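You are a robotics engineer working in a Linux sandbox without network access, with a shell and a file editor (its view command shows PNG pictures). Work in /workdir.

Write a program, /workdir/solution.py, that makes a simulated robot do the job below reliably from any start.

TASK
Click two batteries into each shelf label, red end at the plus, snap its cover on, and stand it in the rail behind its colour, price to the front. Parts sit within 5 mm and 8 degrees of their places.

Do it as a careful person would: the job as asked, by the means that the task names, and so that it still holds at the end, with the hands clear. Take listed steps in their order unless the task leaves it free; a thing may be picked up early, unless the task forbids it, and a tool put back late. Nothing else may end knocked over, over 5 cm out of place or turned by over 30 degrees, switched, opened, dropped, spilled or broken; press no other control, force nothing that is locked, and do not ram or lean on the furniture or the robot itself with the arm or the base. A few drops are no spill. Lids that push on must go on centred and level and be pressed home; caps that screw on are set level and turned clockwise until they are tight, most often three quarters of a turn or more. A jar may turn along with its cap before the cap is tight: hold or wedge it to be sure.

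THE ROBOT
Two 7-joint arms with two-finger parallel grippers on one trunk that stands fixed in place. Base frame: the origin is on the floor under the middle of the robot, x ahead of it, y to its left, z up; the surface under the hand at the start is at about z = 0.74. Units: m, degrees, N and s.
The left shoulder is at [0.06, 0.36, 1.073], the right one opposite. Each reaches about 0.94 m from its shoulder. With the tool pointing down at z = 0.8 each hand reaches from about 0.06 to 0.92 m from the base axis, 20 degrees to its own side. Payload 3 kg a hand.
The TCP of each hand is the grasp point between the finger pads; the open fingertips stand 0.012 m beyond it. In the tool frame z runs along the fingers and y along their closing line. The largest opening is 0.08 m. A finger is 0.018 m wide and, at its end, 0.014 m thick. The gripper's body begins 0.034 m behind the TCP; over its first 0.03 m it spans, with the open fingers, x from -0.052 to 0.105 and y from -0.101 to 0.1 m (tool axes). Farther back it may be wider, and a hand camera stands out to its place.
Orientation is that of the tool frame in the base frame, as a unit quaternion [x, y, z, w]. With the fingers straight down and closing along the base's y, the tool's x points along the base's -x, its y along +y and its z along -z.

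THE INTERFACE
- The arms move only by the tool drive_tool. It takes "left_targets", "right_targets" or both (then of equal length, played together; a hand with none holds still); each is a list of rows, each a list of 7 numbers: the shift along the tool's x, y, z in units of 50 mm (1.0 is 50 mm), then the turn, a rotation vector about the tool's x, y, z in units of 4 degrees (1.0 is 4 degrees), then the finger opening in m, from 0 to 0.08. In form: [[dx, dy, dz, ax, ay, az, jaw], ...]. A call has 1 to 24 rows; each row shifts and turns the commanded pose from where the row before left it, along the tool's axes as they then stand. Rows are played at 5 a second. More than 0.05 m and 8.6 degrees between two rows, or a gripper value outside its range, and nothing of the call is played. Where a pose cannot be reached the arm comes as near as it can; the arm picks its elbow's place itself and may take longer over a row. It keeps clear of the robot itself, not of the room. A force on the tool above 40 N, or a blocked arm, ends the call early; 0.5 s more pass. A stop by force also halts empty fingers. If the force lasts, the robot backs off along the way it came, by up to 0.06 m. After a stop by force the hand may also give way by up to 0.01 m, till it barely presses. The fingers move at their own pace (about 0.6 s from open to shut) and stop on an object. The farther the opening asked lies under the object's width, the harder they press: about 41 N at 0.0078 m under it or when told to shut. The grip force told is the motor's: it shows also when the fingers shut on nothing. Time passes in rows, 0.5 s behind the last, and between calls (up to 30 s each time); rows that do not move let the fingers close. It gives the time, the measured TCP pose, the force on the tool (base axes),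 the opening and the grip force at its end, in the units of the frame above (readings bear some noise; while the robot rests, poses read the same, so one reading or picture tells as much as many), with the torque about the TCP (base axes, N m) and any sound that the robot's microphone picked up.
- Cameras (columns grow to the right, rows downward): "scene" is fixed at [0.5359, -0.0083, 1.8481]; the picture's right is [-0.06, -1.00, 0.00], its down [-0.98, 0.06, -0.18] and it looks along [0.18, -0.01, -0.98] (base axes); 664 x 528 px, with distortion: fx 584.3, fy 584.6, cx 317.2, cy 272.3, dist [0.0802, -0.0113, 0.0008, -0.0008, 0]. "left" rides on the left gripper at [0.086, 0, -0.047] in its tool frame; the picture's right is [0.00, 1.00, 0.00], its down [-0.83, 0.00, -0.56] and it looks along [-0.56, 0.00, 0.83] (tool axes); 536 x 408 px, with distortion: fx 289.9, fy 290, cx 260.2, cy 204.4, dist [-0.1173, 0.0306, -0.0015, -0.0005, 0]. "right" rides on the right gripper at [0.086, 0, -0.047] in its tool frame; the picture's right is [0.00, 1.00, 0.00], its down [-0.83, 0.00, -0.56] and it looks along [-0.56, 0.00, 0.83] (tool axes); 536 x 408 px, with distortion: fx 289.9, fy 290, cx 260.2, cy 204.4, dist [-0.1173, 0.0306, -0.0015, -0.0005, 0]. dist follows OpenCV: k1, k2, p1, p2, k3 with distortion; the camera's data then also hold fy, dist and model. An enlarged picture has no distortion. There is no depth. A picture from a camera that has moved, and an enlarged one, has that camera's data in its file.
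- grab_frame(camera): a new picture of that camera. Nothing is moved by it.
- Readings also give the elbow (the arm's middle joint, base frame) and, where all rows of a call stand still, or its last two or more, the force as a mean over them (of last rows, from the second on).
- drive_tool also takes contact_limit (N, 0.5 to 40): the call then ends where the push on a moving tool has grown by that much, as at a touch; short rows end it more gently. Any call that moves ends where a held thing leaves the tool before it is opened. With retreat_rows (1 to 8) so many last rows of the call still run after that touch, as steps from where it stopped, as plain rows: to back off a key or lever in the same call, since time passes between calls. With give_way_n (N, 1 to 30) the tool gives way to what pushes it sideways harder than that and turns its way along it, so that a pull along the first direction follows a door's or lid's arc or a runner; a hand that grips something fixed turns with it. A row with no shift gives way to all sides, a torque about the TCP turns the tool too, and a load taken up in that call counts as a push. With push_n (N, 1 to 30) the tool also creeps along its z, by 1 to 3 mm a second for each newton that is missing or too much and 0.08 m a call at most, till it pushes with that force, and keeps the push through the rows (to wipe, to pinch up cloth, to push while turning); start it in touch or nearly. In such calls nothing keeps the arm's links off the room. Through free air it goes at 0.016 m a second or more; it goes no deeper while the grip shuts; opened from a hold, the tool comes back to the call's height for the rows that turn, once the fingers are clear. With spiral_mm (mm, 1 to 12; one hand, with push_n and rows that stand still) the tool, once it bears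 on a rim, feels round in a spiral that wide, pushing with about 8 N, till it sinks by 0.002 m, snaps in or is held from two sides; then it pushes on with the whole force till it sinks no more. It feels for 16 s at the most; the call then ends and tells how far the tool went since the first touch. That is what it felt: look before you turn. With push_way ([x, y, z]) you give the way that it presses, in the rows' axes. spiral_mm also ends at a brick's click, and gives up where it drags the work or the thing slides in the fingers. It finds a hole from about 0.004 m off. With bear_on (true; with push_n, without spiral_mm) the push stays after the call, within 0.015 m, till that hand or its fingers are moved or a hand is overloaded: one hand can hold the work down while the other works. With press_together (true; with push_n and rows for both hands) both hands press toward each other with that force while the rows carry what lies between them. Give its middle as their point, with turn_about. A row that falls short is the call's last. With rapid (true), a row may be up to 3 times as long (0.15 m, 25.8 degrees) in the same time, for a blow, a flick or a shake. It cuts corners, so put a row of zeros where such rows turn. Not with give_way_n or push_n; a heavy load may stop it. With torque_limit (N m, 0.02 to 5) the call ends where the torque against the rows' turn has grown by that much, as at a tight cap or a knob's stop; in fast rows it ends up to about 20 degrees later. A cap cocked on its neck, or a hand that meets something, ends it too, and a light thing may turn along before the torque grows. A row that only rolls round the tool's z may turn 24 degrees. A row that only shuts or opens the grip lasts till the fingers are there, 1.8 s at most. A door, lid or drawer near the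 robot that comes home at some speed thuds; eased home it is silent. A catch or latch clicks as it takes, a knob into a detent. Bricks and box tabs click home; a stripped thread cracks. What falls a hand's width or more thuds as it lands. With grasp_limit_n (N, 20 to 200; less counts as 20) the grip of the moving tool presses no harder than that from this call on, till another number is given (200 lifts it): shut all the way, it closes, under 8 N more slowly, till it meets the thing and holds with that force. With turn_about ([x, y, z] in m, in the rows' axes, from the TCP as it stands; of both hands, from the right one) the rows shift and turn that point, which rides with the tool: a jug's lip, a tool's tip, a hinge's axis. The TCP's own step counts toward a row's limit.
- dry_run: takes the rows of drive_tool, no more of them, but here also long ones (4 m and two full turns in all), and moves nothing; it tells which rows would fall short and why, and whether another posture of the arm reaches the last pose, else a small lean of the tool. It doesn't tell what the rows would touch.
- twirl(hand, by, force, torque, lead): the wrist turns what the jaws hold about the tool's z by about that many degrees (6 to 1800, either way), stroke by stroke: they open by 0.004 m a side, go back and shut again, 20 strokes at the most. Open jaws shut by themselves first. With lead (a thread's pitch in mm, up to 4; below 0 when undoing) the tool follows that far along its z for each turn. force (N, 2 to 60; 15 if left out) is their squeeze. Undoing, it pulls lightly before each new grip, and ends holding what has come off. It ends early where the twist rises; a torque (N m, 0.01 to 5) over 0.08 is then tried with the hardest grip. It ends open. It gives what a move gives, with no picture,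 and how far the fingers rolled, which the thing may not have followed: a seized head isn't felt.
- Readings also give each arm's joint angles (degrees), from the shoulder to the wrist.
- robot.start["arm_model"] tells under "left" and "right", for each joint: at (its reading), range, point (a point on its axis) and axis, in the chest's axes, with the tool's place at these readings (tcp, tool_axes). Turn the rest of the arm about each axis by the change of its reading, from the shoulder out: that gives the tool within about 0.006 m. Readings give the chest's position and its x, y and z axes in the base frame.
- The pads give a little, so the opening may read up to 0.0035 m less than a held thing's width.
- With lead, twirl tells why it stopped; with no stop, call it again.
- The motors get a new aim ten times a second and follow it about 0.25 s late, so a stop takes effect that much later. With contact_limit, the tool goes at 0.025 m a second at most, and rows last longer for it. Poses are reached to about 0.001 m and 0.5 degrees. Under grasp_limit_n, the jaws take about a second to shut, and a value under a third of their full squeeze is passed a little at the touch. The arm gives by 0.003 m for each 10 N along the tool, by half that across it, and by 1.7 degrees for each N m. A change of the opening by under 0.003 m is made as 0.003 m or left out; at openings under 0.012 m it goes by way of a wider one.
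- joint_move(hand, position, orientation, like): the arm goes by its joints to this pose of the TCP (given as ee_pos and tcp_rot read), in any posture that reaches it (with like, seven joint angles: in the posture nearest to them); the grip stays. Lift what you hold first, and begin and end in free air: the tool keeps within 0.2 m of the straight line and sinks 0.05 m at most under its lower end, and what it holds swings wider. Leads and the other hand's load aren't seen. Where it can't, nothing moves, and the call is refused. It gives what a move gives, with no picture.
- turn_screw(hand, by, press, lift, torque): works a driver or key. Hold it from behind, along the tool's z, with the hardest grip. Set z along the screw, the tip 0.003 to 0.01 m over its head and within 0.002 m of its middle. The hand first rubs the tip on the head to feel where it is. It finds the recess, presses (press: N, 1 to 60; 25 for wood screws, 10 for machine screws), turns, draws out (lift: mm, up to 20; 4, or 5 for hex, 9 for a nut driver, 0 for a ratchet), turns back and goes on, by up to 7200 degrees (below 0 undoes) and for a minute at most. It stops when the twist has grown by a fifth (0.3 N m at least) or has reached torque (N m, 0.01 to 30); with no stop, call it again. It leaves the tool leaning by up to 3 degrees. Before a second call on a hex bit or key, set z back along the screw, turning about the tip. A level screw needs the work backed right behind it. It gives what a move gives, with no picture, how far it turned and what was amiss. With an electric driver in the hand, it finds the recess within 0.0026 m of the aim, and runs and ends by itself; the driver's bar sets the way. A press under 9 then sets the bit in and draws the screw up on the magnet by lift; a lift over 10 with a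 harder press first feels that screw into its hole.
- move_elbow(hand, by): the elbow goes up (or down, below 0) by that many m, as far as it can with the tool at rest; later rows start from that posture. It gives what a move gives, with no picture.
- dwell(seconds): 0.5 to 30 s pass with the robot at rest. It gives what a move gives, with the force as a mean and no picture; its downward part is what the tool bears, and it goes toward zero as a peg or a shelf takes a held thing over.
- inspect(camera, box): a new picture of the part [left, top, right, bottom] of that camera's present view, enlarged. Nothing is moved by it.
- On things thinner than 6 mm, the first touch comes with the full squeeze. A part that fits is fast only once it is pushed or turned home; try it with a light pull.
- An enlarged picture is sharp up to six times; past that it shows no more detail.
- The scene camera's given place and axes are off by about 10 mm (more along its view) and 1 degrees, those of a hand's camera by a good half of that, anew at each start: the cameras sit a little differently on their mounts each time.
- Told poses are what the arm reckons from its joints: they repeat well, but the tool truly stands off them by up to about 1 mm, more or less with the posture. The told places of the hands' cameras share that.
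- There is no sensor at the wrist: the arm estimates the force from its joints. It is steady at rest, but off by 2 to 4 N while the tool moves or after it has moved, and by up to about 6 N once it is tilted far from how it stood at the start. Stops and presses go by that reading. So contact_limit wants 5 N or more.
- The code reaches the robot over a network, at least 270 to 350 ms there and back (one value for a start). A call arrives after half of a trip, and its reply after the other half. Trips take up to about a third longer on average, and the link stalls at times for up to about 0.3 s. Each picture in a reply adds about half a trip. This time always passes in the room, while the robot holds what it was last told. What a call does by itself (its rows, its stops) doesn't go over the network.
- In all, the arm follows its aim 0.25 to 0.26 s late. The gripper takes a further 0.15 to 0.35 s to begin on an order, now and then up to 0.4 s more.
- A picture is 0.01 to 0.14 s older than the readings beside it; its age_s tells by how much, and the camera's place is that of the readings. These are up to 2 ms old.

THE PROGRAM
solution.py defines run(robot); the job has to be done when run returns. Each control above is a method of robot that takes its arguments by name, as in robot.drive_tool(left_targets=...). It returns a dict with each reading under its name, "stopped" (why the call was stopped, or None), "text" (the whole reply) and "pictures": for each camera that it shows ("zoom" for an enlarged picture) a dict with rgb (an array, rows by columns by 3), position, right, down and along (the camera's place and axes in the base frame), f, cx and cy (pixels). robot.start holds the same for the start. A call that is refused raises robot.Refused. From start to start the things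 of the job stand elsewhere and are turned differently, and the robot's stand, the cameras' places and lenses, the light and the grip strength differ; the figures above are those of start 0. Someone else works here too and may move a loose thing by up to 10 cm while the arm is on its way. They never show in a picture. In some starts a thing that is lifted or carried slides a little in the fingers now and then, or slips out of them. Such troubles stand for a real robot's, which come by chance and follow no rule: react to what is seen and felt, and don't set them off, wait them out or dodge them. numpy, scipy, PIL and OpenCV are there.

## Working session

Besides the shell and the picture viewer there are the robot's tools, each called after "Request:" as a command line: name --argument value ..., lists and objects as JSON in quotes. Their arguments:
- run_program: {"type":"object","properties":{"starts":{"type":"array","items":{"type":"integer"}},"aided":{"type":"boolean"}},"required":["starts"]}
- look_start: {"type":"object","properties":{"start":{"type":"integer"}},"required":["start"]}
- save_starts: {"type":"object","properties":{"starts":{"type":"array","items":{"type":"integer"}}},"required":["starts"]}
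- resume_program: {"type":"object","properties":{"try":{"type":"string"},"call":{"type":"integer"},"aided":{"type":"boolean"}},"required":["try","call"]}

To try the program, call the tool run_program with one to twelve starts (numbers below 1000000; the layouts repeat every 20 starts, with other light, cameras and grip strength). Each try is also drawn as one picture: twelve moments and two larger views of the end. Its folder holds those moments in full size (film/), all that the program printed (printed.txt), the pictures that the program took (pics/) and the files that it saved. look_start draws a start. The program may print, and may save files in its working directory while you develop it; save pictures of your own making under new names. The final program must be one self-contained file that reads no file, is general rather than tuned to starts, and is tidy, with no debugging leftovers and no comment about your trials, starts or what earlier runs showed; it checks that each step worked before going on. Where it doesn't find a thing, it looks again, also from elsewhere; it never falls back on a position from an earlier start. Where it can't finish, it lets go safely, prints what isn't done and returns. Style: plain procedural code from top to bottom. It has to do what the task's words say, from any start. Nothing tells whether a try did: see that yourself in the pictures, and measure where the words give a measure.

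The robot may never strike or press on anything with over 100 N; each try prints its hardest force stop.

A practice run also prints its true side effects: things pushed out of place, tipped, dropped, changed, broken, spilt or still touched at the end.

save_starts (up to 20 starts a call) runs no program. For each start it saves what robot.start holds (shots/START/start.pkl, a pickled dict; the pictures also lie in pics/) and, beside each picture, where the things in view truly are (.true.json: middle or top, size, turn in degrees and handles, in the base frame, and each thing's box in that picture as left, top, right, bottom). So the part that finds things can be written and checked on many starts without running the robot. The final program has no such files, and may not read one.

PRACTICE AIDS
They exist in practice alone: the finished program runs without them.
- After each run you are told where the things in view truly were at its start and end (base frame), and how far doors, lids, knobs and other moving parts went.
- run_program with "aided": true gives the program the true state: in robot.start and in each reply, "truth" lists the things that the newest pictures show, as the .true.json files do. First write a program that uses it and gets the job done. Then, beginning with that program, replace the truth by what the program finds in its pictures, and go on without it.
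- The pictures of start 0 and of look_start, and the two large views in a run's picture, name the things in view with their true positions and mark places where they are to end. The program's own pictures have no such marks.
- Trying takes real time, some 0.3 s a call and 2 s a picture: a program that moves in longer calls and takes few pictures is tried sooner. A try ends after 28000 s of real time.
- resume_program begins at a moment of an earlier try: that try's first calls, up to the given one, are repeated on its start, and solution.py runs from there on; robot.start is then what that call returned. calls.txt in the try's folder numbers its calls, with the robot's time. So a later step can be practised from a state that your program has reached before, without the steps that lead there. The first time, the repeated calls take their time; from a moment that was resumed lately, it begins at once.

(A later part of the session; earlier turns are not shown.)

```bash
cd /workdir; cat dev/src/30_motion.py dev/src/40_scene.py
```

```text
# -------------------------------------------------------------------- motion

def note(reply):
    """Keep the readings of a reply, and tell whether its call was stopped."""
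    for hand in S.hands:
        hand.pose = frame(*reply[hand.name + "_ee_pos"])
        hand.pose[:3, :3] = Rotation.from_quat(reply[hand.name + "_tcp_rot"]).as_matrix()
        hand.width = reply[hand.name + "_gripper_width"]
        hand.push = reply[hand.name + "_wrist_force"][2]
        hand.joints = np.array(reply[hand.name + "_joint angles"])
    heard = [line for line in reply.get("text", "").splitlines() if "heard" in line]
    S.snapped |= any("snap" in line for line in heard)
    S.popped |= any("pop" in line for line in heard)
    return bool(reply.get("stopped"))


def bearing(hand, pose):
    """A tool's lean (a level rotation vector), its spin, and the wrist's twist from its middle."""
    axis = np.cross((0, 0, -1), pose[:3, 2])
    lean = unit(axis) * np.arctan2(norm(axis), -pose[2, 2])
    middle = heading(pose[:3, 3] - hand.shoulder) - 45 * hand.side
    twist = wrap(heading(-cv2.Rodrigues(-lean)[0] @ pose[:3, 0]) - middle)
    return lean, middle + twist, twist


def ease(hand, pose):
    """How easily the arm takes a pose: 1 and more is comfortable, below 0 is out of reach."""
    stretch = norm(carry(pose, (0, 0, -0.21)) - hand.shoulder)
    return min((0.805 - stretch) / 0.04, (150 - abs(bearing(hand, pose)[2])) / 25)


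def poses_between(hand, start, goal, stride):
    """Poses along a straight line, turning the way that stays inside the wrist's range."""
    first, last = (np.r_[pose[:3, 3], lean, spin] for pose in (start, goal)
                   for lean, spin, _ in [bearing(hand, pose)])
    span = last - first
    count = int(max(norm(span[:3]) / stride, (np.degrees(norm(span[3:6])) + abs(span[6])) / 8)) + 1
    return [nudge(each[:6]) @ pointing(spin=each[6]) for each in np.linspace(first, last, count + 1)]


def drive(hand, goals, stride=0.04, rest=False, **options):
    """Go through these poses, and tell whether the arm was stopped on the way.

    The rows start from the measured pose, so each call takes out the error of the last.
    """
    steps = []
    for start, goal in zip([hand.pose] + goals, goals):
        if not alike(start, goal, 1e-6, 1e-3):
            poses = poses_between(hand, start, goal, stride)
            steps += [difference(*pair) for pair in zip(poses, poses[1:])]
    rows = [np.r_[step[:3] / 0.05, np.degrees(step[3:]) / 4, min(hand.opening, WIDEST)].tolist()
            for step in steps + [np.zeros(6)] * (2 if rest else 0)]
    hand.parked = False
    for first in range(0, len(rows), 24):
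        if note(S.robot.drive_tool(**{hand.name + "_targets": rows[first:first + 24]}, **options)):
            return True
    return False


def check_grips():
    for hand in S.hands:
        if hand.load and hand.width < hand.span - 0.005:
            thing, hand.load = hand.load, None
            raise Setback(f"the {thing.name} has slipped out of the {hand.name} hand")


def move(hand, *goals, stride=0.04, rest=False):
    stopped = drive(hand, list(goals), stride, rest)
    check_grips()
    if stopped:
        raise Setback(f"the {hand.name} arm was stopped on its way")
    if not alike(hand.pose, goals[-1], 0.015, 6):
        raise Setback(f"the {hand.name} arm did not get where it should")


def raised(pose, height):
    """A pose lifted to at least this height over the board."""
    return frame(z=max(0.0, S.board_top + height - pose[2, 3])) @ pose


def travel(hand, goal):
    """Go to a pose over all that is in the way; a load is kept low, so that it cannot fall far."""
    body = finger_boxes(hand.width) + finger_boxes(hand.opening) + palm_boxes()
    body += moved(hand.load.model.boxes, hand.hold) if hand.load else []
    others = obstacles(hand.load) + [level_with(0.015)]
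    for height in np.arange(0.03 if hand.load else 0.065, 0.19, 0.005):
        start, end = raised(hand.pose, height), raised(goal, height)
        if all(clearance(moved(body, pose), others) > 0.01 for pose in poses_between(hand, start, end, 0.02)):
            break
    move(hand, start, end, goal, stride=0.02 if hand.load else 0.045, rest=True)


def feel_to(hand, goal, way=(0, 0, -1), distance=0.025):
    """Close in on a pose along this way, gently; tells how far short a touch has ended it."""
    way = np.array(way, float)
    before = frame(*-distance * way) @ goal
    for _ in range(3):
        if not alike(hand.pose, before, 0.0015, 0.8):
            move(hand, before, stride=0.02)
    for short, stride in ((0.008, 0.005), (0.002, 0.0025), (0.0, 0.0025)):
        if drive(hand, [frame(*-short * way) @ goal], stride, contact_limit=8):
            break
    check_grips()
    return (goal[:3, 3] - hand.pose[:3, 3]) @ way


def grip(hand, opening):
    hand.opening = min(opening, WIDEST)
    note(S.robot.drive_tool(**{hand.name + "_targets": [[0, 0, 0, 0, 0, 0, hand.opening]]},
                            grasp_limit_n=SQUEEZE))


def swing(hand, goal, elbow_out=0):
    """Go to a pose in free air by the joints, if that can be done, with the elbow this far to the side."""
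    like = hand.first_joints + elbow_out * np.array([0.7 * hand.side, 1, -hand.side, 0, 0, 0, 0])
    with suppress(S.robot.Refused):
        note(S.robot.joint_move(hand=hand.name, position=goal[:3, 3].tolist(), like=like.tolist(),
                                orientation=Rotation.from_matrix(goal[:3, :3]).as_quat().tolist()))


def park(hand):
    """Take a hand out of the way, and untwist its arm."""
    if hand.parked:
        return
    goal = pointing(0.42, 0.43 * hand.side, S.board_top + 0.24)
    move(hand, raised(hand.pose, 0.135), goal)
    if np.abs(hand.joints - hand.first_joints)[[2, 4]].max() > 30:
        swing(hand, goal)
    hand.parked = True


def make_room_for(hand):
    park(S.left if hand is S.right else S.right)



# --------------------------------------------------------------------- scene
# A thing has a pose, a model, the ways it usually lies ("rests"), the ways it
# may lie on something else ("perches"), how far it can be turned either way,
# and the ways to take it ("grasps").

FACE_UP = frame(z=PLATE[2] + COVER[2], roll=180)


def grasps_at(tips, width, offsets, cost=0.0):
    """Ways to close the fingers along y with their tips at this pose; the plainest cost least."""
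    return [Record(width=width, cost=cost + 12 * abs(offset) + abs(lean) / 50,
                   pose=tips @ pointing(offset, 0, 0.00015 * abs(lean), spin, lean) @ frame(z=-FINGERTIP))
            for lean in (0, 20, -20) for offset in {sign * each for each in offsets for sign in (1, -1)}
            for spin in (0, 180)]


def tipped(model, rests, pitches, rolls=()):
    """These rests, tipped either way by these angles, with the lowest edge on the ground."""
    tips = [frame(pitch=each) for each in pitches] + [frame(roll=each) for each in rolls]
    turns = [way @ rest for tip in tips for way in (tip, inv(tip)) for rest in rests]
    return [frame(z=-carry(turn, model.edges["point"])[:, 2].min()) @ turn for turn in turns]


def new_battery(pose=None):
    model, tips = battery_model(), frame(z=-0.0013)
    grasps = (grasps_at(tips, 2 * BATTERY_RADIUS, (0, 0.008, 0.015, 0.022))
              + grasps_at(frame(roll=16) @ tips, 2 * BATTERY_RADIUS, (0, 0.008), 0.3)
              + grasps_at(frame(roll=-16) @ tips, 2 * BATTERY_RADIUS, (0, 0.008), 0.3)
              + grasps_at(frame(z=-0.0025, yaw=90), BATTERY_LENGTH + 0.001, (0, 0.004), 1.2))
    heights = CRADLE_AXIS, BATTERY_RADIUS, PLATE[2] + BATTERY_RADIUS + BATTERY_REST
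    return Record(kind="battery", name="battery", tone="blue", pose=pose, model=model, turn=180, grasps=grasps,
                  rests=[frame(z=height) for height in heights], perches=tipped(model, [frame()], (16, 32)))


def new_cover(pose=None):
    grasps = [grasp for height, cost in ((0.0032, 0), (0.007, 0.3), (0.01, 0.6))
              for yaw, width in ((0, COVER[1]), (90, COVER[0]))
              for grasp in grasps_at(frame(z=height, yaw=yaw), width, (0, 0.012, 0.022), cost + yaw / 900)]
    return Record(kind="cover", name="cover", tone="slate", pose=pose, model=cover_top_model(), turn=90,
                  rests=[frame()], grasps=grasps,
                  perches=[frame(z=0.013)] + tipped(cover_model(), [frame()], (16,), (16,)))


def new_label(colour):
    tag = Record(kind="rail", name=f"{colour} tag", tone=colour, pose=None, model=tag_model(colour),
                 turn=48, rests=[frame(z=TAG_HEIGHT)], perches=[])
    label = Record(kind="label", name=f"{colour} label", tone=colour, pose=None, turn=180,
                   tag=tag, done=False)
    return equip(label, [], False)


def equip(label, filled, covered):
    """Note which parts a label has; its looks, rests and grasps follow from that."""
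    label.filled, label.covered = filled, covered
    label.model = label_model(label.tone, filled, covered)
    label.rests = [frame(), FACE_UP] if covered else [frame()]
    angles = (18, 50, 85) if covered else (16,)
    label.perches = ([frame(z=0.013) @ rest for rest in label.rests]
                     + tipped(label.model, label.rests, angles, angles))
    tips = ([frame(0.003, 0, 0.0052), frame(z=0.009, roll=180)] if covered
            else [frame(0.003, 0, 0.0023)])
    label.grasps = [grasp for each in tips for grasp in grasps_at(each, PLATE[1], (0, 0.015, 0.027))]
    if not covered:
        label.grasps += grasps_at(tips[0] @ frame(z=0.0022), PLATE[1], (0, 0.015, 0.027), 0.5)
    for each in [frame(z=0.0023)] + tips[1:]:
        label.grasps += grasps_at(each @ frame(yaw=90), PLATE[0], (0, 0.015), 0.8)
    return label


def standing_pose(label):
    return label.tag.pose @ frame(POCKET_X - PLATE[2] / 2, 0, PLATE[0] / 2 - 0.0005, pitch=90)


def face_up(pose):
    return pose[2, 2] < 0


def loose_things():
    return S.batteries + S.covers + [label for label in S.labels if label.pose is not None and not label.done]


def known_things():
    things = S.labels + [label.tag for label in S.labels] + S.batteries + S.covers
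    return [thing for thing in things if thing.pose is not None]


def bulk(thing):
    return moved(thing.model.boxes, thing.pose)


def obstacles(*ignored):
    """All that a hand has to keep clear of; the leaflet leans back somewhere behind the board."""
    foot = frame(S.board[0, 1] + 0.035, S.board[1].mean(), S.board_top - BOARD_THICKNESS, pitch=22)
    leaflet = moved([box((0, 0.1), (-0.33, 0.33), (0, 0.3))], foot)
    return leaflet + S.cradles + [each for thing in known_things() if thing not in ignored for each in bulk(thing)]


def level_with(height):
    """A box that fills all room up to this height over the board."""
    return box((0, 2), (-2, 2), (0, S.board_top + height))


def plain_view(picture):
    """The view of a picture, with the camera where the picture says it is."""
    return make_view(picture, camera_pose(picture), white_balance(picture["rgb"]))


def look(hand, *things):
    """A view from a hand's camera; it is enlarged round the given things, if there are any."""
    if hand.load:
        hand.load.pose = hand.pose @ hand.hold
    camera = hand.pose @ hand.mount
    if things:
        points = np.vstack([carry(thing.pose, thing.model.edges["point"]) for thing in things])
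        pixels = project(Record(**{**vars(hand.whole), "camera": camera}), points)
        size = np.array(hand.whole.rgb.shape[1::-1])
        low = np.clip(pixels.min(axis=0) - 35, 0, size - 100)
        high = np.clip(pixels.max(axis=0) + 35, low + 100, size)
        reply = S.robot.inspect(camera=hand.name, box=[int(each) for each in (*low, *high)])
        picture = reply["pictures"]["zoom"]
    else:
        picture = S.robot.grab_frame(camera=hand.name)["pictures"][hand.name]
    if hand.gains is None:
        hand.gains = white_balance(picture["rgb"])
    view = make_view(picture, camera, hand.gains,
                     grown(moved(finger_boxes(hand.width), hand.pose), 0.0015))
    view.hand, view.tool = hand, hand.pose
    return view


def past(view, boxes):
    """The same view, knowing that these boxes hide what is behind them."""
    return Record(**{**vars(view), "blockers": view.blockers + grown(boxes, 0.001)})


def inside_board(pose):
    """How far a pose is from the nearest edge of the board; below 0 it is outside."""
    return min(*(pose[:2, 3] - S.board[:, 0]), *(S.board[:, 1] - pose[:2, 3]))


def ground_at(pose):
    return S.board_top - BOARD_THICKNESS * (inside_board(pose) < 0)


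def nearest_rest(thing, pose):
    return min(thing.rests, key=lambda rest: abs(ground_at(pose) + rest[2, 3] - pose[2, 3])
               + (face_up(rest) != face_up(pose)))


def lowest_rest(thing, pose):
    return min(thing.rests, key=lambda rest: (face_up(rest) != face_up(pose), rest[2, 3]))


def possible(thing, pose):
    """Whether a loose thing can be at a pose: not inside the rail or a label, nor part of a label."""
    for label in S.labels if thing.kind != "rail" else ():
        if label.tag.pose is not None and clearance(moved(thing.model.boxes, pose), bulk(label.tag)) < -0.004:
            return False
        if label.pose is None:
            continue
        if thing.kind == "cover" and label.covered and gap(pose, label.pose @ cover_seat()) < 0.025:
            return False
        if thing.kind == "battery":
            seats = [label.pose @ battery_seat(bay) for bay in label.filled]
            if (any(gap(pose, seat) < 0.007 and unit(pose[:2, 0]) @ seat[:2, 0] > 0.9 for seat in seats)
                    or clearance([(pose, np.zeros(3))], bulk(label)[:1]) < 0):
                return False
    return True


def credit(found):
    """What a pose and its share count for; a thing is taken to lie flat unless it clearly does not."""
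    pose, share = found
    return share * (1.0 if pose is None or abs(pose[2, 2]) > 1 - 1e-9 else 0.84)


def measure(view, thing, guess):
    """Fit a thing near a guess, both as lying flat and as propped up."""
    pose, share = fit(view, thing.model, guess, (0.01, 0.01, 0.006),
                      (0 if thing.kind == "battery" else 6, 6, 8))
    ground, eye = ground_at(pose), view.camera[:3, 3]
    rest = nearest_rest(thing, pose if eye[2] < ground + 0.2 else guess)     # heights show only from close by
    level = frame(z=ground, yaw=heading(pose[:3, 0])) @ rest
    seen, wanted = (carry(each, thing.model.edges["point"].mean(axis=0)) for each in (pose, level))
    spot = eye + (seen - eye) * (eye[2] - wanted[2]) / (eye[2] - seen[2])
    lying = fit(view, thing.model, frame(*(spot - wanted)) @ level, (0.005, 0.005, 0), (0, 0, 5), 0.002)
    propped = pose[2, 3] > ground + lowest_rest(thing, pose)[2, 3] + 0.0015
    choices = [lying, (pose, share) if propped else (lying[0], credit((pose, share)))]
    return max((each for each in choices if possible(thing, each[0])), key=credit, default=(None, 0.0))


def locate(view, thing, rests, middle, radius):
    """The best pose of a thing that lies near middle, and its agreement; earlier rests come first."""
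    best = None, 0.0
    for rest in rests:
        if best[1] < SURE:
            found = max((measure(view, thing, pose) for pose in search(view, thing, rest, middle, radius)),
                        key=credit, default=best)
            best = found if found[1] > 1.08 * best[1] else best
    return best


def sight(view, thing):
    """Measure a thing that should be about where it was seen last."""
    near = [other for other in known_things() if other is not thing and gap(other.pose, thing.pose) < 0.1]
    blocked = past(view, [each for other in near if thing.kind != "battery" for each in bulk(other)])
    best = measure(blocked, thing, thing.pose)
    for each, rests in ((blocked, thing.rests), (blocked, thing.perches), (view, thing.rests)):
        if best[1] < FOUND + 0.1 or rests is thing.rests and credit(best) < SURE + 0.05:
            other = locate(each, thing, rests, thing.pose[:3, 3], 0.03)
            best = other if credit(other) > credit(best) + 0.03 else best
    pose, share = best
    if share < GLIMPSED or share < FOUND and not alike(pose, thing.pose, 0.004, 4):
        raise Setback(f"the {thing.name} is not where it was")
    thing.pose = pose


def examine(hand, thing, viewpoint):
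    """Measure a thing from close by, and return the view."""
    make_room_for(hand)
    travel(hand, viewpoint)
    view = look(hand, thing)
    sight(view, thing)
    return view


def check_parts(view, label):
    """Strike off the parts that a label is seen to lack."""
    share = agreement(view, label.model, label.pose)
    for filled in () if face_up(label.pose) else ([0, 1], [0], [1], []):
        if (set(filled) <= set(label.filled)
                and agreement(view, label_model(label.tone, filled), label.pose) > share + 0.1):
            equip(label, filled, False)
            raise Setback(f"a part has come off the {label.name}")


def find_board(views):
    """The board's outline, from the largest green area in these views."""
    xs, ys = np.arange(0.2, 1.1, 0.005), np.arange(-0.95, 0.95, 0.005)
    green = np.max([top_view(view, xs, ys, S.board_top)[..., TONES.index("green")]
                    for view in views], axis=0)
    mask = cv2.morphologyEx((green > 0.6).astype(np.uint8), cv2.MORPH_OPEN, np.ones((3, 3)))
    count, regions = cv2.connectedComponents(cv2.dilate(mask, np.ones((21, 21))))
    if count < 2:
        raise Setback("the board is not in sight")
    rows, columns = np.nonzero(mask & (regions == np.bincount(regions[mask > 0]).argmax()))
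    S.board = np.array([np.percentile(xs[rows], (0.3, 99.7)), np.percentile(ys[columns], (0.2, 99.8))])


def blobs(view, tone, width):
    """The middles of patches of a tone that are at least this wide, on and round the board."""
    cell, own = 0.002, view.camera[1, 3]
    xs = np.arange(S.board[0, 0] - 0.04, S.board[0, 1] + 0.05, cell)
    ys = np.arange(own - 0.27, own + 0.27, cell)
    mask = top_view(view, xs, ys, S.board_top + 0.01)[..., TONES.index(tone)] > 0.5
    mask = cv2.morphologyEx(np.pad(mask, 4).astype(np.uint8), cv2.MORPH_CLOSE, np.ones((3, 3)))
    depth = cv2.GaussianBlur(cv2.distanceTransform(mask, cv2.DIST_L2, 3), (0, 0), 1.0)[4:-4, 4:-4].copy()
    middles = []
    while depth.max() * cell > width / 2 and len(middles) < 16:
        row, column = np.unravel_index(depth.argmax(), depth.shape)
        middles.append(np.array([xs[row], ys[column]]))
        cv2.circle(depth, (int(column), int(row)), int((0.02 + width) / cell), 0, -1)
    return [middle for middle in middles if abs(middle[1] - own) < 0.24]


def detect(views, thing, width, radius, wanted=1):
    """The poses at which such things show, the surest first; doubtful ones count if too few are sure."""
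    spots = [(view, middle) for view in views for middle in blobs(view, thing.tone, width)]
    found = []
    for rests in (thing.rests, thing.perches):
        for view, middle in spots:
            if not any(share > SURE and norm(pose[:2, 3] - middle) < radius for pose, share in found):
                found.append(locate(view, thing, rests, middle, radius))
        poses, shares = [], []
        for pose, share in sorted(found, key=lambda each: -each[1]):
            if share > GLIMPSED and all(gap(pose, other) > width + 0.012 for other in poses):
                poses.append(pose)
                shares.append(share)
        if sum(share > SURE - 0.05 for share in shares) >= wanted:
            return poses[:wanted]
    return poses


def read_rail(views):
    """Find the rail by its row of tags; the labels that stand in it go with it.

    The order of the colours is settled once all three have shown in one picture.
    """
    tags = [(view, label, pose) for view in views for label in S.labels
            for pose in detect([view], label.tag, 0.008, 0.03)]
    fits = []
    for order in S.orders:
        slots = {colour: frame(y=POCKET_PITCH * (index - 1)) for index, colour in enumerate(order)}
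        rail = Record(kind="rail", rests=[frame(z=TAG_HEIGHT)],
                      model=joined([placed(tag_model(colour), slots[colour]) for colour in order]))
        for view, label, pose in tags:
            pose = measure(view, rail, pose @ inv(slots[label.tone]))[0]
            fits.append((pose, agreement(view, rail.model, pose, spared=0), order, slots))
    if surest(fits)[1] < 0.3:
        raise Setback("the rail is not in sight")
    pose, share, order, slots = surest(fits)
    if share > 0.75:
        S.orders = [order]
    for label in S.labels:
        label.tag.pose = pose @ slots[label.tone]
        if label.done:
            label.pose = standing_pose(label)


def find_label(views, label):
    """Find a lying label. After a pop, one that does not show with its cover may have lost it."""
    for covered in (True, False) if label.covered and S.popped else (label.covered,):
        for pose in detect(views, equip(new_label(label.tone), label.filled, covered), 0.008, 0.04):
            equip(label, label.filled, covered)
            return pose
    return None


def read_scene(views):
    """Find the rail, the labels and the loose parts in the views of a survey."""
    read_rail(views)
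    for label in S.labels:
        if not label.done:
            label.pose = find_label(views, label)
    bare = [label for label in S.labels if not label.covered]
    empty_bays = sum(2 - len(label.filled) for label in bare)
    S.covers = [new_cover(pose) for pose in detect(views, new_cover(), 0.03, 0.025, len(bare))]
    S.batteries = [new_battery(pose) for pose in detect(views, new_battery(), 0.004, 0.02, empty_bays)]


def calibrate(hand, views):
    """Find how the camera sits on the hand, from pictures of a label taken from several sides."""
    for label in S.labels:
        label.pose = find_label(views, label)
    labels = [label for label in S.labels if label.pose is not None]
    if not labels:
        raise Setback("no label is in sight")
    label = min(labels, key=lambda each: norm(each.pose[:3, 3] - hand.shoulder))
    way = label.pose[:3, 3] - hand.shoulder
    outward = frame(*label.pose[:2, 3], S.board_top, yaw=heading(way) + 10 * S.variation,
                    pitch=np.interp(norm(way[:2]), (0.5, 0.78), (14, -16)))
    make_room_for(hand)
    sightings, pose = [], label.pose
    for aside, distance, spin, lean in ((0.07, 0.13, 0, 0), (-0.07, 0.13, 0, 0), (0, 0.085, 0, -18),
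                                        (0, 0.09, 0, 18), (0, 0.07, 80, 0), (0, 0.07, -80, 0)):
        travel(hand, outward @ frame(pitch=-lean) @ pointing(0, aside, distance, spin))
        view = look(hand, label)
        pose, share = surest(fit(view, label.model, guess, (0.01,) * 3, (2, 2, 8), 0.008)
                             for guess in [pose] + search(view, label, frame(), pose[:3, 3], 0.03))
        if share < FOUND:
            raise Setback(f"the {label.name} is not where it was")
        sightings.append((view, match_edges(view, label.model, pose, 0.001)))

    def errors(steps):
        off = [steps[:3] / 0.02, steps[3:6] / 0.05]
        for view, match in sightings:
            view.camera = view.tool @ hand.mount @ nudge(steps[:6])
            off.append(softened(misfit(view, match, pose @ nudge(steps[6:]))[match.found]))
        return np.concatenate(off)

    steps = least_squares(errors, np.zeros(12), x_scale=0.001).x
    errors(steps)
    label.pose = pose @ nudge(steps[6:])
    if min(agreement(view, label.model, label.pose) for view, _ in sightings) < 0.45:
        raise Setback(f"the {label.name} has moved between two pictures")
    hand.mount = hand.mount @ nudge(steps[:6])
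    hand.level = S.board_top + label.pose[2, 3] - ground_at(label.pose)
    S.board_top = np.mean([each.level for each in S.hands if each.level])
    for view in views:
        view.camera = view.tool @ view.hand.mount


def survey():
    """Look along the whole board from above."""
    if S.board is None:
        find_board([plain_view(S.robot.grab_frame(camera=name)["pictures"][name])
                    for name in ("scene", "left", "right")])
    x, y = S.board.mean(axis=1) + (-0.1 + 0.035 * S.variation, 0.04 * S.variation)
    views = []
    for hand, offset in ((S.left, 0.34), (S.left, 0.11), (S.right, -0.11), (S.right, -0.36)):
        make_room_for(hand)
        hand.opening = WIDEST
        travel(hand, pointing(x, y + offset, S.board_top + 0.2, 15 * S.variation))
        views.append(look(hand))
    find_board(views)
    for hand in (S.right, S.left):
        if hand.level is None:
            calibrate(hand, views)
    read_scene(views)


def overlook(thing):
    """The nearer hand for a thing, and a pose from which its camera sees it."""
    hand = S.left if thing.pose[1, 3] > 0 else S.right
    outward = heading(thing.pose[:3, 3] - hand.shoulder)
    back = max(0.01, norm(thing.pose[:2, 3] - hand.shoulder[:2]) - 0.76)
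    return hand, pointing(*thing.pose[:2, 3], S.board_top + 0.1, outward) @ frame(back, yaw=20 * S.variation)


def look_closer():
    """Measure the loose things one by one, as some may have fallen next to or on others."""
    for thing in sorted(loose_things(), key=lambda each: (each.kind != "label", each.pose[1, 3])):
        hand, above = overlook(thing)
        try:
            view = examine(hand, thing, above)
            if thing.kind == "label":
                check_parts(view, thing)
        except Setback:
            S.batteries, S.covers = ([each for each in parts if each is not thing]
                                     for parts in (S.batteries, S.covers))
```

```bash
cd /workdir; cat dev/src/50_steps.py
```

```text
# ------------------------------------------------------------------ handling

def fit_for(hand, pose, opening, others):
    """How well a hand can work at a pose, by reach and room, up to 1; below 0 it cannot."""
    body = moved(finger_boxes(min(opening, WIDEST)) + palm_boxes(), pose)
    ground = [box(*S.board, (0, S.board_top - 0.001)), level_with(-BOARD_THICKNESS - 0.001)]
    return min(1.0, ease(hand, pose), clearance(body, others) / 0.005, clearance(body, ground) / 0.003)


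def best_way(things, seats, hands, grasps=None):
    """The hand and grasp that best take one of these things to one of these seats."""
    best = Record(score=-np.inf, margin=-np.inf)
    for thing in things:
        others = obstacles(thing)
        for hand, grasp in product(hands, sorted(grasps or thing.grasps, key=lambda each: each.cost)):
            goal = thing.pose @ grasp.pose
            cost = grasp.cost + norm(goal[:3, 3] - hand.shoulder) + gap(thing.pose, seats[0])
            cost += 0.7 * sum(alike(goal, earlier, 0.004, 10) for earlier in S.failed)
            if goal[2, 2] > -0.5 or 2 - cost < best.score:
                continue
            taking = fit_for(hand, goal, grasp.width + GAPE, others)
            for seat in seats if taking > 0 else ():
                end = seat @ grasp.pose
                placing = fit_for(hand, end, grasp.width + RELEASE, others)
                spins = [bearing(hand, pose)[1] for pose in (hand.pose, goal, end)]
                score = (taking + placing - cost - np.abs(np.diff(spins)).sum() / 3000
                         - np.degrees(norm(bearing(hand, end)[0])) / 60)
                if placing > 0 and score > best.score:
                    best = Record(score=score, margin=min(taking, placing), hand=hand, thing=thing,
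                                  grasp=grasp, seat=seat)
    return best if best.margin > 0 else None


def viewpoint(hand, goal):
    """From here the camera sees what lies at a goal, past the fingers and what they hold."""
    height, ahead = (0.03, 0.035) if hand.load else (0.055, 0.025)
    return frame(z=height) @ goal @ frame(-ahead)


def pick_up(way, seats, hands, grasps=None):
    """Look at a thing closely and take it; returns the way as it then is best."""
    for _ in range(3):
        hand, thing, S.aim = way.hand, way.thing, way.thing.pose @ way.grasp.pose
        hand.opening = way.grasp.width + GAPE
        examine(hand, thing, viewpoint(hand, S.aim))
        way = best_way([thing], seats, hands, grasps)
        if way is None:
            raise Setback(f"no hand can take the {thing.name}")
        if way.hand is hand and alike(S.aim, thing.pose @ way.grasp.pose, 0.02, 25):
            break
    else:
        raise Setback(f"the {thing.name} does not stay in one place")
    S.aim, thing.origin = thing.pose @ way.grasp.pose, thing.pose
    take(hand, thing, way.grasp, (0, 0, -1))
    if thing.kind == "battery" and nearest_rest(thing, thing.pose) is thing.rests[0] and not perched(thing):
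        S.cradles += moved([box((-0.012, 0.012), (-0.009, 0.009), (-CRADLE_AXIS, -0.0065))], thing.pose)
    move(hand, frame(z=0.02) @ hand.pose, stride=0.008)
    return way


def take(hand, thing, grasp, way):
    hand.opening = grasp.width + GAPE
    if feel_to(hand, thing.pose @ grasp.pose, way) > 0.002:
        raise Setback(f"the fingers met something on the way to the {thing.name}")
    grip(hand, 0.0)
    if hand.width > grasp.width + 0.002:      # the tips may have caught on what the thing lies in
        grip(hand, grasp.width + GAPE)
        move(hand, frame(*-0.002 * np.array(way)) @ hand.pose, rest=True)
        grip(hand, 0.0)
    if not grasp.width - 0.004 < hand.width < grasp.width + 0.002:
        grip(hand, grasp.width + GAPE)
        raise Setback(f"the fingers did not close on the {thing.name}")
    hand.load, hand.hold, hand.span = thing, inv(grasp.pose), grasp.width


def outline(thing):
    """The model for a thing that is off the board."""
    return cover_model() if thing.kind == "cover" else thing.model


def check_load(hand, view):
    """Measure how the held thing sits between the fingers.

    A battery is seen almost end on, so only small slides of it can be measured.
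    """
    thing = hand.load
    model = placed(outline(thing), hand.hold)
    pose, share = fit(view, model, view.tool, (0.003, 0.0003, 0.001), (0.3, 3, 0.3))
    if share < 0.8 and thing.kind != "battery":
        slid = surest(fit(view, model, view.tool @ frame(x, 0, z, pitch=pitch),
                          (0.004, 0.001, 0.004), (3, 6, 3), 0.006)
                      for x, z, pitch in product((-0.006, 0, 0.006), (0, 0.006), (-10, 0, 10)))
        pose, share = slid if slid[1] > max(0.7, share + 0.1) else (pose, share)
    if share > 0.4 and (alike(pose, view.tool, 0.0015, 2) or share > agreement(view, model, view.tool) + 0.1):
        hand.hold = inv(view.tool) @ pose @ hand.hold
    thing.pose = view.tool @ hand.hold


def let_go(hand):
    hand.load.pose = hand.pose @ hand.hold
    hand.load = None
    grip(hand, hand.span + RELEASE)


def set_down(hand, seat):
    """Lower the held thing to just over its seat, and let it go there."""
    thing, S.aim = hand.load, frame(z=0.0006) @ seat @ inv(hand.hold)
    if ease(hand, S.aim) < -0.2 or feel_to(hand, S.aim) > 0.003:
        raise Setback(f"the {thing.name} cannot be set down")
    let_go(hand)
    thing.pose = seat
    move(hand, frame(z=0.016) @ hand.pose, stride=0.006)


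def press_home(hand, home, way_in):
    """Press with shut fingers towards their pose at home, harder each time, until there is a snap.

    Tells whether the part is home; one with a long way in may also have been there already.
    """
    hand.opening, S.snapped = 0.0, False
    move(hand, raised(home, 0.06), frame(z=way_in + 0.003) @ home, rest=True)
    unloaded = hand.push
    drive(hand, [frame(z=-0.004) @ home], 0.0012)
    for _ in range(7):
        if S.snapped or hand.push - unloaded > 30:
            break
        drive(hand, [frame(z=hand.pose[2, 3] - home[2, 3] - 0.0022) @ home], 0.0012)
    left_over = hand.pose[2, 3] - home[2, 3]
    drive(hand, [frame(z=0.02) @ hand.pose], 0.008)
    return S.snapped or -0.003 < left_over < way_in - 0.0045


def pass_on(label, giver, taker, grasp):
    """One hand holds a label tipped in the air, and the other takes it from there."""
    meeting = frame(min(label.origin[0, 3], label.tag.pose[0, 3] - 0.13),
                    np.clip(label.origin[1, 3], -0.3, 0.1), S.board_top + 0.11, yaw=90, pitch=55)
    make_room_for(giver)
    travel(giver, meeting @ inv(giver.hold))
    label.pose = giver.pose @ giver.hold
    taker.opening = WIDEST
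    swing(taker, meeting @ grasp.pose @ frame(z=-0.13), elbow_out=70)
    travel(taker, meeting @ grasp.pose @ frame(z=-0.06))
    view = past(look(taker, label), moved(finger_boxes(giver.width), giver.pose))
    label.pose, share = surest(
        fit(view, label.model, label.pose @ frame(pitch=pitch), (0.005,) * 3, (3, 5, 3), 0.006)
        for pitch in (0, -10, 10))
    if share < 0.4:
        raise Setback(f"the {label.name} is not in the {giver.name} hand as it should be")
    take(taker, label, grasp, (label.pose @ grasp.pose)[:3, 2])
    giver.load = None
    grip(giver, PLATE[1] + 2 * GAPE)
    drive(giver, [giver.pose @ frame(z=-0.08)], 0.02)
    park(giver)


def back_grasp():
    """How the left hand holds a covered label."""
    return Record(pose=pointing(0.003, 0, 0.0172, 180), width=PLATE[1], cost=0.0)


def head_grasp(label, lean=None):
    """How the right hand holds a label for the rail; it leans more the farther it has to reach."""
    distance = norm(standing_pose(label)[:2, 3] - S.right.shoulder[:2])
    lean = lean or np.interp(distance, (0.72, 0.77, 0.81, 0.87), (12, 15, 22, 33))
    return Record(pose=frame(-0.029, 0, 0.005, pitch=-90) @ pointing(lean=lean), width=PLATE[1], cost=0.0)


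def recover():
    """Lift the hands, put back what they still hold, and take them out of the way."""
    for hand in S.hands:
        if hand.load:
            drive(hand, [frame(z=0.025) @ hand.pose], 0.01)
        elif not hand.parked:
            drive(hand, [hand.pose @ frame(z=-0.05)], 0.015)
    check_grips()
    if S.right.load and (S.right.load.origin @ inv(S.right.hold))[2, 2] > -0.5:
        pass_on(S.right.load, S.right, S.left, back_grasp())
    for hand in sorted(S.hands, key=lambda each: each.load is not None):
        if hand.load:
            goal = frame(z=0.001) @ hand.load.origin @ inv(hand.hold)
            travel(hand, frame(z=0.025) @ goal)
            feel_to(hand, goal)
            let_go(hand)
            move(hand, frame(z=0.016) @ hand.pose, stride=0.006)
        park(hand)


# ---------------------------------------------------------------- laying out

def for_the_rail(label, place):
    """The hand and grasp with which a covered label at this place starts for the rail."""
    return (S.right, head_grasp(label, 45)) if face_up(place) else (S.left, back_grasp())


def comfort(thing, place, others):
    """How well a thing at this place suits its next step; below 0 it does not."""
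    margins = [1.9 - sum(gap(place, aim) < 0.035 for aim in S.failed)]
    if thing.kind != "label":
        margins += [clearance(moved(thing.model.boxes, place), others) / 0.025 - 0.5]
    elif thing.covered:
        hand, grasp = for_the_rail(thing, place)
        ends = [place, standing_pose(thing)] if face_up(place) else [place]
        margins += [fit_for(hand, end @ grasp.pose, grasp.width + GAPE, others) - 0.2 for end in ends]
    else:
        zone = [box((-0.060, 0.045), (-0.052, 0.052), (0.002, 0.045)),
                box((-0.125, 0.110), (-0.108, 0.108), (0.045, 0.1))]
        margins += [clearance(moved(zone, place), others) / 0.01, inside_board(place) / 0.03 - 1.7,
                    ease(S.right, place @ pointing(z=0.02))]
        margins += [ease(S.left, place @ pointing(z=0.02, spin=spin)) for spin in (90, 180, 270)]
        # With the bays pointing at the robot, a loose battery rolls along the board and not off it.
        margins += [10 * (abs(place[0, 1]) - 0.8)]
    return min(margins)


def lay_out(thing, avoided=()):
    """Lay a thing at a free place near by that suits its next step; tells whether that was possible."""
    others = obstacles(thing) + list(avoided)
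    rest = lowest_rest(thing, thing.pose)
    yaws = (90, 60, 120) if thing.kind == "label" and rest is not FACE_UP else (180, 210, 150, 0)
    places = [(frame(x, y, S.board_top, yaw) @ rest, yaws.index(yaw))
              for x in np.arange(S.board[0, 0] + 0.06, S.board[0].mean(), 0.02)
              for y in np.arange(S.board[1].mean() - 0.22, S.board[1].mean() + 0.22, 0.02) for yaw in yaws]
    rated = [(comfort(thing, place, others), place, rank) for place, rank in places
             if inside_board(place) > 0.05 and clearance(moved(thing.model.boxes, place), others) > 0.01]
    rated.sort(key=lambda each: gap(each[1], thing.pose) + 0.15 * each[2] - min(each[0], 1.5))
    for place in [place for suits, place, _ in rated if suits > 0.2][:40]:
        way = best_way([thing], [place], S.hands)
        if way and way.margin > 0.15:
            way = pick_up(way, [place], S.hands)
            travel(way.hand, viewpoint(way.hand, place @ way.grasp.pose))
            check_load(way.hand, look(way.hand, thing))
            set_down(way.hand, place)
            return True
    return False


def slide_clear(thing):
    """Slide a thing that no hand can take towards free room, with the fingertips on its top."""
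    others, points = obstacles(thing), carry(thing.pose, thing.model.edges["point"])

    def room(shift):
        return sum(min(0.03, clearance(moved(bulk(thing), frame(*shift * part)), others),
                       inside_board(frame(*shift * part) @ thing.pose)) for part in (0.3, 0.6, 1))

    if abs(thing.pose[2, 2]) < 0.5:       # it stands on an edge, and is laid over this way
        yaws = heading(thing.pose[:3, 2]) + np.array([0, 180])
    else:
        yaws = np.arange(0, 360, 90) + 30 * S.variation
    shift = frame(*max((0.04 * frame(yaw=yaw)[:3, 0] for yaw in yaws), key=room))
    top = points[points[:, 2] > points[:, 2].max() - 0.004]
    tips = frame(*top[:, :2].mean(axis=0), top[:, 2].max())
    ways = [(hand, tips @ pointing(spin=spin, lean=lean) @ frame(z=-FINGERTIP))
            for lean in (0, 20) for hand in S.hands for spin in range(0, 360, 30)]
    margins = [min(fit_for(hand, each, 0, others) for each in (pose, shift @ pose)) for hand, pose in ways]
    if max(margins) > 0:
        hand, pose = ways[np.argmax(margins)]
        make_room_for(hand)
        hand.opening = 0.0
        travel(hand, frame(z=0.03) @ pose)
        feel_to(hand, frame(z=0.001) @ pose)
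        drive(hand, [hand.pose], rest=True, push_n=5)
        drive(hand, [shift @ hand.pose], 0.004, push_n=5)
        move(hand, frame(z=0.02) @ hand.pose, stride=0.008)
    raise Setback(f"no hand could take the {thing.name} where it lay")


def perched(thing):
    """Whether a thing lies on another one, rather than on the board or in its cradle."""
    height = thing.pose[2, 3] - ground_at(thing.pose) - nearest_rest(thing, thing.pose)[2, 3]
    others = [each for other in known_things() if other is not thing for each in bulk(other)]
    return abs(height) > 0.001 or clearance(moved(bulk(thing), frame(z=-0.01)), others) < -0.001


# ------------------------------------------------------------------- the job

def sockets(label):
    """The places for a label's next part, each with the poses in which a part lies ready over it."""
    if len(label.filled) < 2:
        return [Record(parts=S.batteries, filled=label.filled + [bay], covered=False,
                       top=PLATE[2] + 2 * BATTERY_RADIUS, way_in=BATTERY_REST,
                       seats=[battery_seat(bay) @ frame(z=BATTERY_REST, roll=roll) for roll in (0, 12, -12)])
                for bay in (0, 1) if bay not in label.filled]
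    if not label.covered:
        return [Record(parts=S.covers, filled=label.filled, covered=True,
                       top=PLATE[2] + COVER[2], way_in=COVER_REST,
                       seats=[cover_seat() @ frame(z=COVER_REST, yaw=yaw) for yaw in (0, 180)])]
    return []


def squarely_over(pose, label, socket, play):
    """Whether a part at this pose lies over a socket, the right way round."""
    offsets = [inv(label.pose @ seat) @ pose for seat in socket.seats]
    return any(gap(offset, frame()) < play and offset[2, 3] < 0.003 and abs(heading(offset[:3, 0])) < 5
               for offset in offsets)


def bring_part(label, socket):
    """Lay one of the loose parts over a socket; returns the way it was carried."""
    if not socket.parts:
        raise Setback("a part is not in sight")
    seats = [label.pose @ seat for seat in socket.seats]
    way = best_way(socket.parts, seats, S.hands)
    if way is None and any(lay_out(part) for part in socket.parts):
        way = best_way(socket.parts, seats, S.hands)
    if way is None:
        slide_clear(socket.parts[0])
    way = pick_up(way, seats, S.hands)
    hand, seat = way.hand, inv(label.pose) @ way.seat
    travel(hand, viewpoint(hand, way.seat @ way.grasp.pose))
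    view = look(hand, way.thing, label)
    check_load(hand, view)
    sight(view, label)
    set_down(hand, label.pose @ seat)
    return way


def press_in(hand, above, part, label, socket):
    """Look from above at a part that lies over its socket, press it home, and look again."""
    S.aim = part.pose
    socket.parts.remove(part)
    label.model = joined([label.model, placed(outline(part), socket.seats[0])])
    view = examine(hand, label, above)
    seat = label.pose @ socket.seats[0]
    for depth in (0, socket.way_in):
        pose, share = fit(view, outline(part), frame(z=-depth) @ seat, (0.005, 0.005, 0.001), (0.5, 3, 5), 0.005)
        if share > 0.3 and (share < FOUND or squarely_over(pose, label, socket, 0.0025)):
            break
    else:
        raise Setback(f"the {part.name} does not lie squarely over its seat")
    S.aim = pointing(*seat[:2, 3], label.pose[2, 3] + socket.top + FINGERTIP, bearing(hand, hand.pose)[1])
    if not press_home(hand, S.aim, socket.way_in):
        raise Setback(f"the {part.name} did not snap in")
    equip(label, socket.filled, socket.covered)
    hand.opening = WIDEST
    check_parts(examine(hand, label, viewpoint(hand, S.aim)), label)


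def tidy_up():
    """Press home what lies ready over its socket, and lift off what else lies on something."""
    look_closer()
    for label in S.labels:
        for socket in sockets(label) if label.pose is not None else ():
            for part in socket.parts:
                if squarely_over(part.pose, label, socket, 0.005) and gap(part.pose, S.failed[-1]) > 0.004:
                    press_in(*overlook(part), part, label, socket)
                    return tidy_up()
    for _ in range(3):
        thing = max(filter(perched, loose_things()), key=lambda each: bulk(each)[0][0][2, 3], default=None)
        if thing is None:
            return
        if not lay_out(thing, grown(bulk(thing), 0.02)):
            slide_clear(thing)
        survey()
        look_closer()


def choose_label():
    """The label to work on next, laid out for the work if need be."""
    labels = [label for label in S.labels if not label.done and label.pose is not None]
    if not labels:
        raise Setback("a label is not in sight")
    labels.sort(key=lambda label: (-len(label.filled) - label.covered, -label.pose[1, 3]))
    for label in labels:
        level = abs(label.pose[2, 2]) > 0.995
        if level and comfort(label, label.pose, obstacles(label)) >= 0 or lay_out(label):
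            return label
    slide_clear(labels[0])


def take_by_the_head(label):
    """Get a label into the right hand; one that lies on its face is lifted and passed by the left."""
    hand, grasp = for_the_rail(label, label.pose)
    way = best_way([label], [label.pose], [hand], [grasp])
    if way is None:
        raise Setback(f"no hand can take the {label.name}")
    pick_up(way, [label.pose], [hand], [grasp])
    S.popped = False
    if hand is S.left:
        pass_on(label, S.left, S.right, head_grasp(label))
    if S.popped:
        raise Setback(f"a part has come off the {label.name}")


def stand_in_rail(label):
    """Bring a label over its pocket from in front, look at both, and lower it in."""
    hand, tag = S.right, label.tag
    goal = standing_pose(label) @ inv(hand.hold)
    travel(hand, frame(*-0.11 * tag.pose[:2, 0], 0.02) @ goal)
    travel(hand, frame(z=0.028) @ goal)
    view = look(hand, label, tag)
    check_load(hand, view)
    sight(view, tag)
    goal = frame(z=0.001) @ standing_pose(label) @ inv(hand.hold)
    if feel_to(hand, goal, distance=0.02) > 0.003:
        note(S.robot.drive_tool(right_targets=[[0, 0, 0, 0, 0, 0, hand.opening]] * 2,
                                push_n=6, spiral_mm=3, push_way=(-hand.pose[2, :3]).tolist()))
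        check_grips()
    if hand.pose[2, 3] - goal[2, 3] > 0.003:
        raise Setback(f"the {label.name} does not go into its pocket")
    let_go(hand)
    move(hand, hand.pose @ frame(z=-0.03), stride=0.008)


def check_standing(label):
    """Look at a pocket from in front, and note whether its label stands in it."""
    hand, tag = S.right, label.tag
    label.pose, label.done, hand.opening = standing_pose(label), False, WIDEST
    make_room_for(hand)
    travel(hand, label.pose @ head_grasp(label).pose @ frame(0.02, 0, -0.072))
    view = look(hand, label, tag)
    sight(view, tag)
    pose, share = surest(fit(past(view, bulk(tag)), label.model, guess, (0.003,) * 3, (2, 4, 2))
                         for guess in (standing_pose(label), standing_pose(label) @ frame(z=0.003, pitch=3)))
    if share < GLIMPSED or not alike(pose, standing_pose(label), 0.0045, 7):
        raise Setback(f"the {label.name} does not stand in the rail")
    label.done = True


def work():
    for label in S.labels:
        if label.covered and label.pose is None:
            check_standing(label)
    while not all(label.done for label in S.labels):
        label = choose_label()
        while sockets(label):
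            socket = sockets(label)[0]
            way = bring_part(label, socket)
            press_in(way.hand, viewpoint(way.hand, way.thing.pose @ way.grasp.pose), way.thing, label, socket)
        take_by_the_head(label)
        stand_in_rail(label)
        check_standing(label)
    for label in S.labels:
        check_standing(label)


def begin(robot):
    S.robot, S.snapped, S.popped = robot, False, False
    S.board, S.board_top, S.orders = None, TABLE_TOP + BOARD_THICKNESS, list(permutations(COLOURS))
    S.left, S.right = S.hands = [
        Record(name=name, side=side, shoulder=np.array([0.06, 0.36 * side, 1.073]), opening=WIDEST,
               load=None, parked=False, level=None, gains=None)
        for name, side in (("left", 1), ("right", -1))]
    S.labels = [new_label(colour) for colour in COLOURS]
    S.batteries, S.covers, S.cradles, S.failed, S.aim = [], [], [], [frame()], frame()
    note(robot.start)
    for hand in S.hands:
        hand.first_joints, hand.whole = hand.joints, plain_view(robot.start["pictures"][hand.name])
        hand.mount = inv(hand.pose) @ hand.whole.camera


def finish():
    """Leave the hands empty and clear; what cannot be put back is lowered to the board."""
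    try:
        recover()
    except (Setback, S.robot.Refused):
        for hand in S.hands:
            if hand.load:
                drive(hand, [frame(z=S.board_top - hand.pose[2, 3]) @ hand.pose], 0.005, contact_limit=6)
                let_go(hand)
            drive(hand, [raised(hand.pose, 0.2)], 0.015)


def run(robot):
    begin(robot)
    for round_number in range(ROUNDS):
        S.variation = (0, 1, -1)[round_number % 3]      # each round looks from other places
        try:
            if round_number:
                recover()
            survey()
            if round_number or (len(S.batteries), len(S.covers)) != (2 * len(COLOURS), len(COLOURS)):
                tidy_up()
            work()
            break
        except (Setback, robot.Refused) as setback:
            S.failed, S.aim = S.failed + [S.aim], frame()
            print(f"Looking again: {setback}.")
    finish()
    for label in S.labels:
        if not label.done:
            print(f"Not done: the {label.name} has {len(label.filled)} batteries and "
                  f"{'its' if label.covered else 'no'} cover, and does not stand in the rail.")
```

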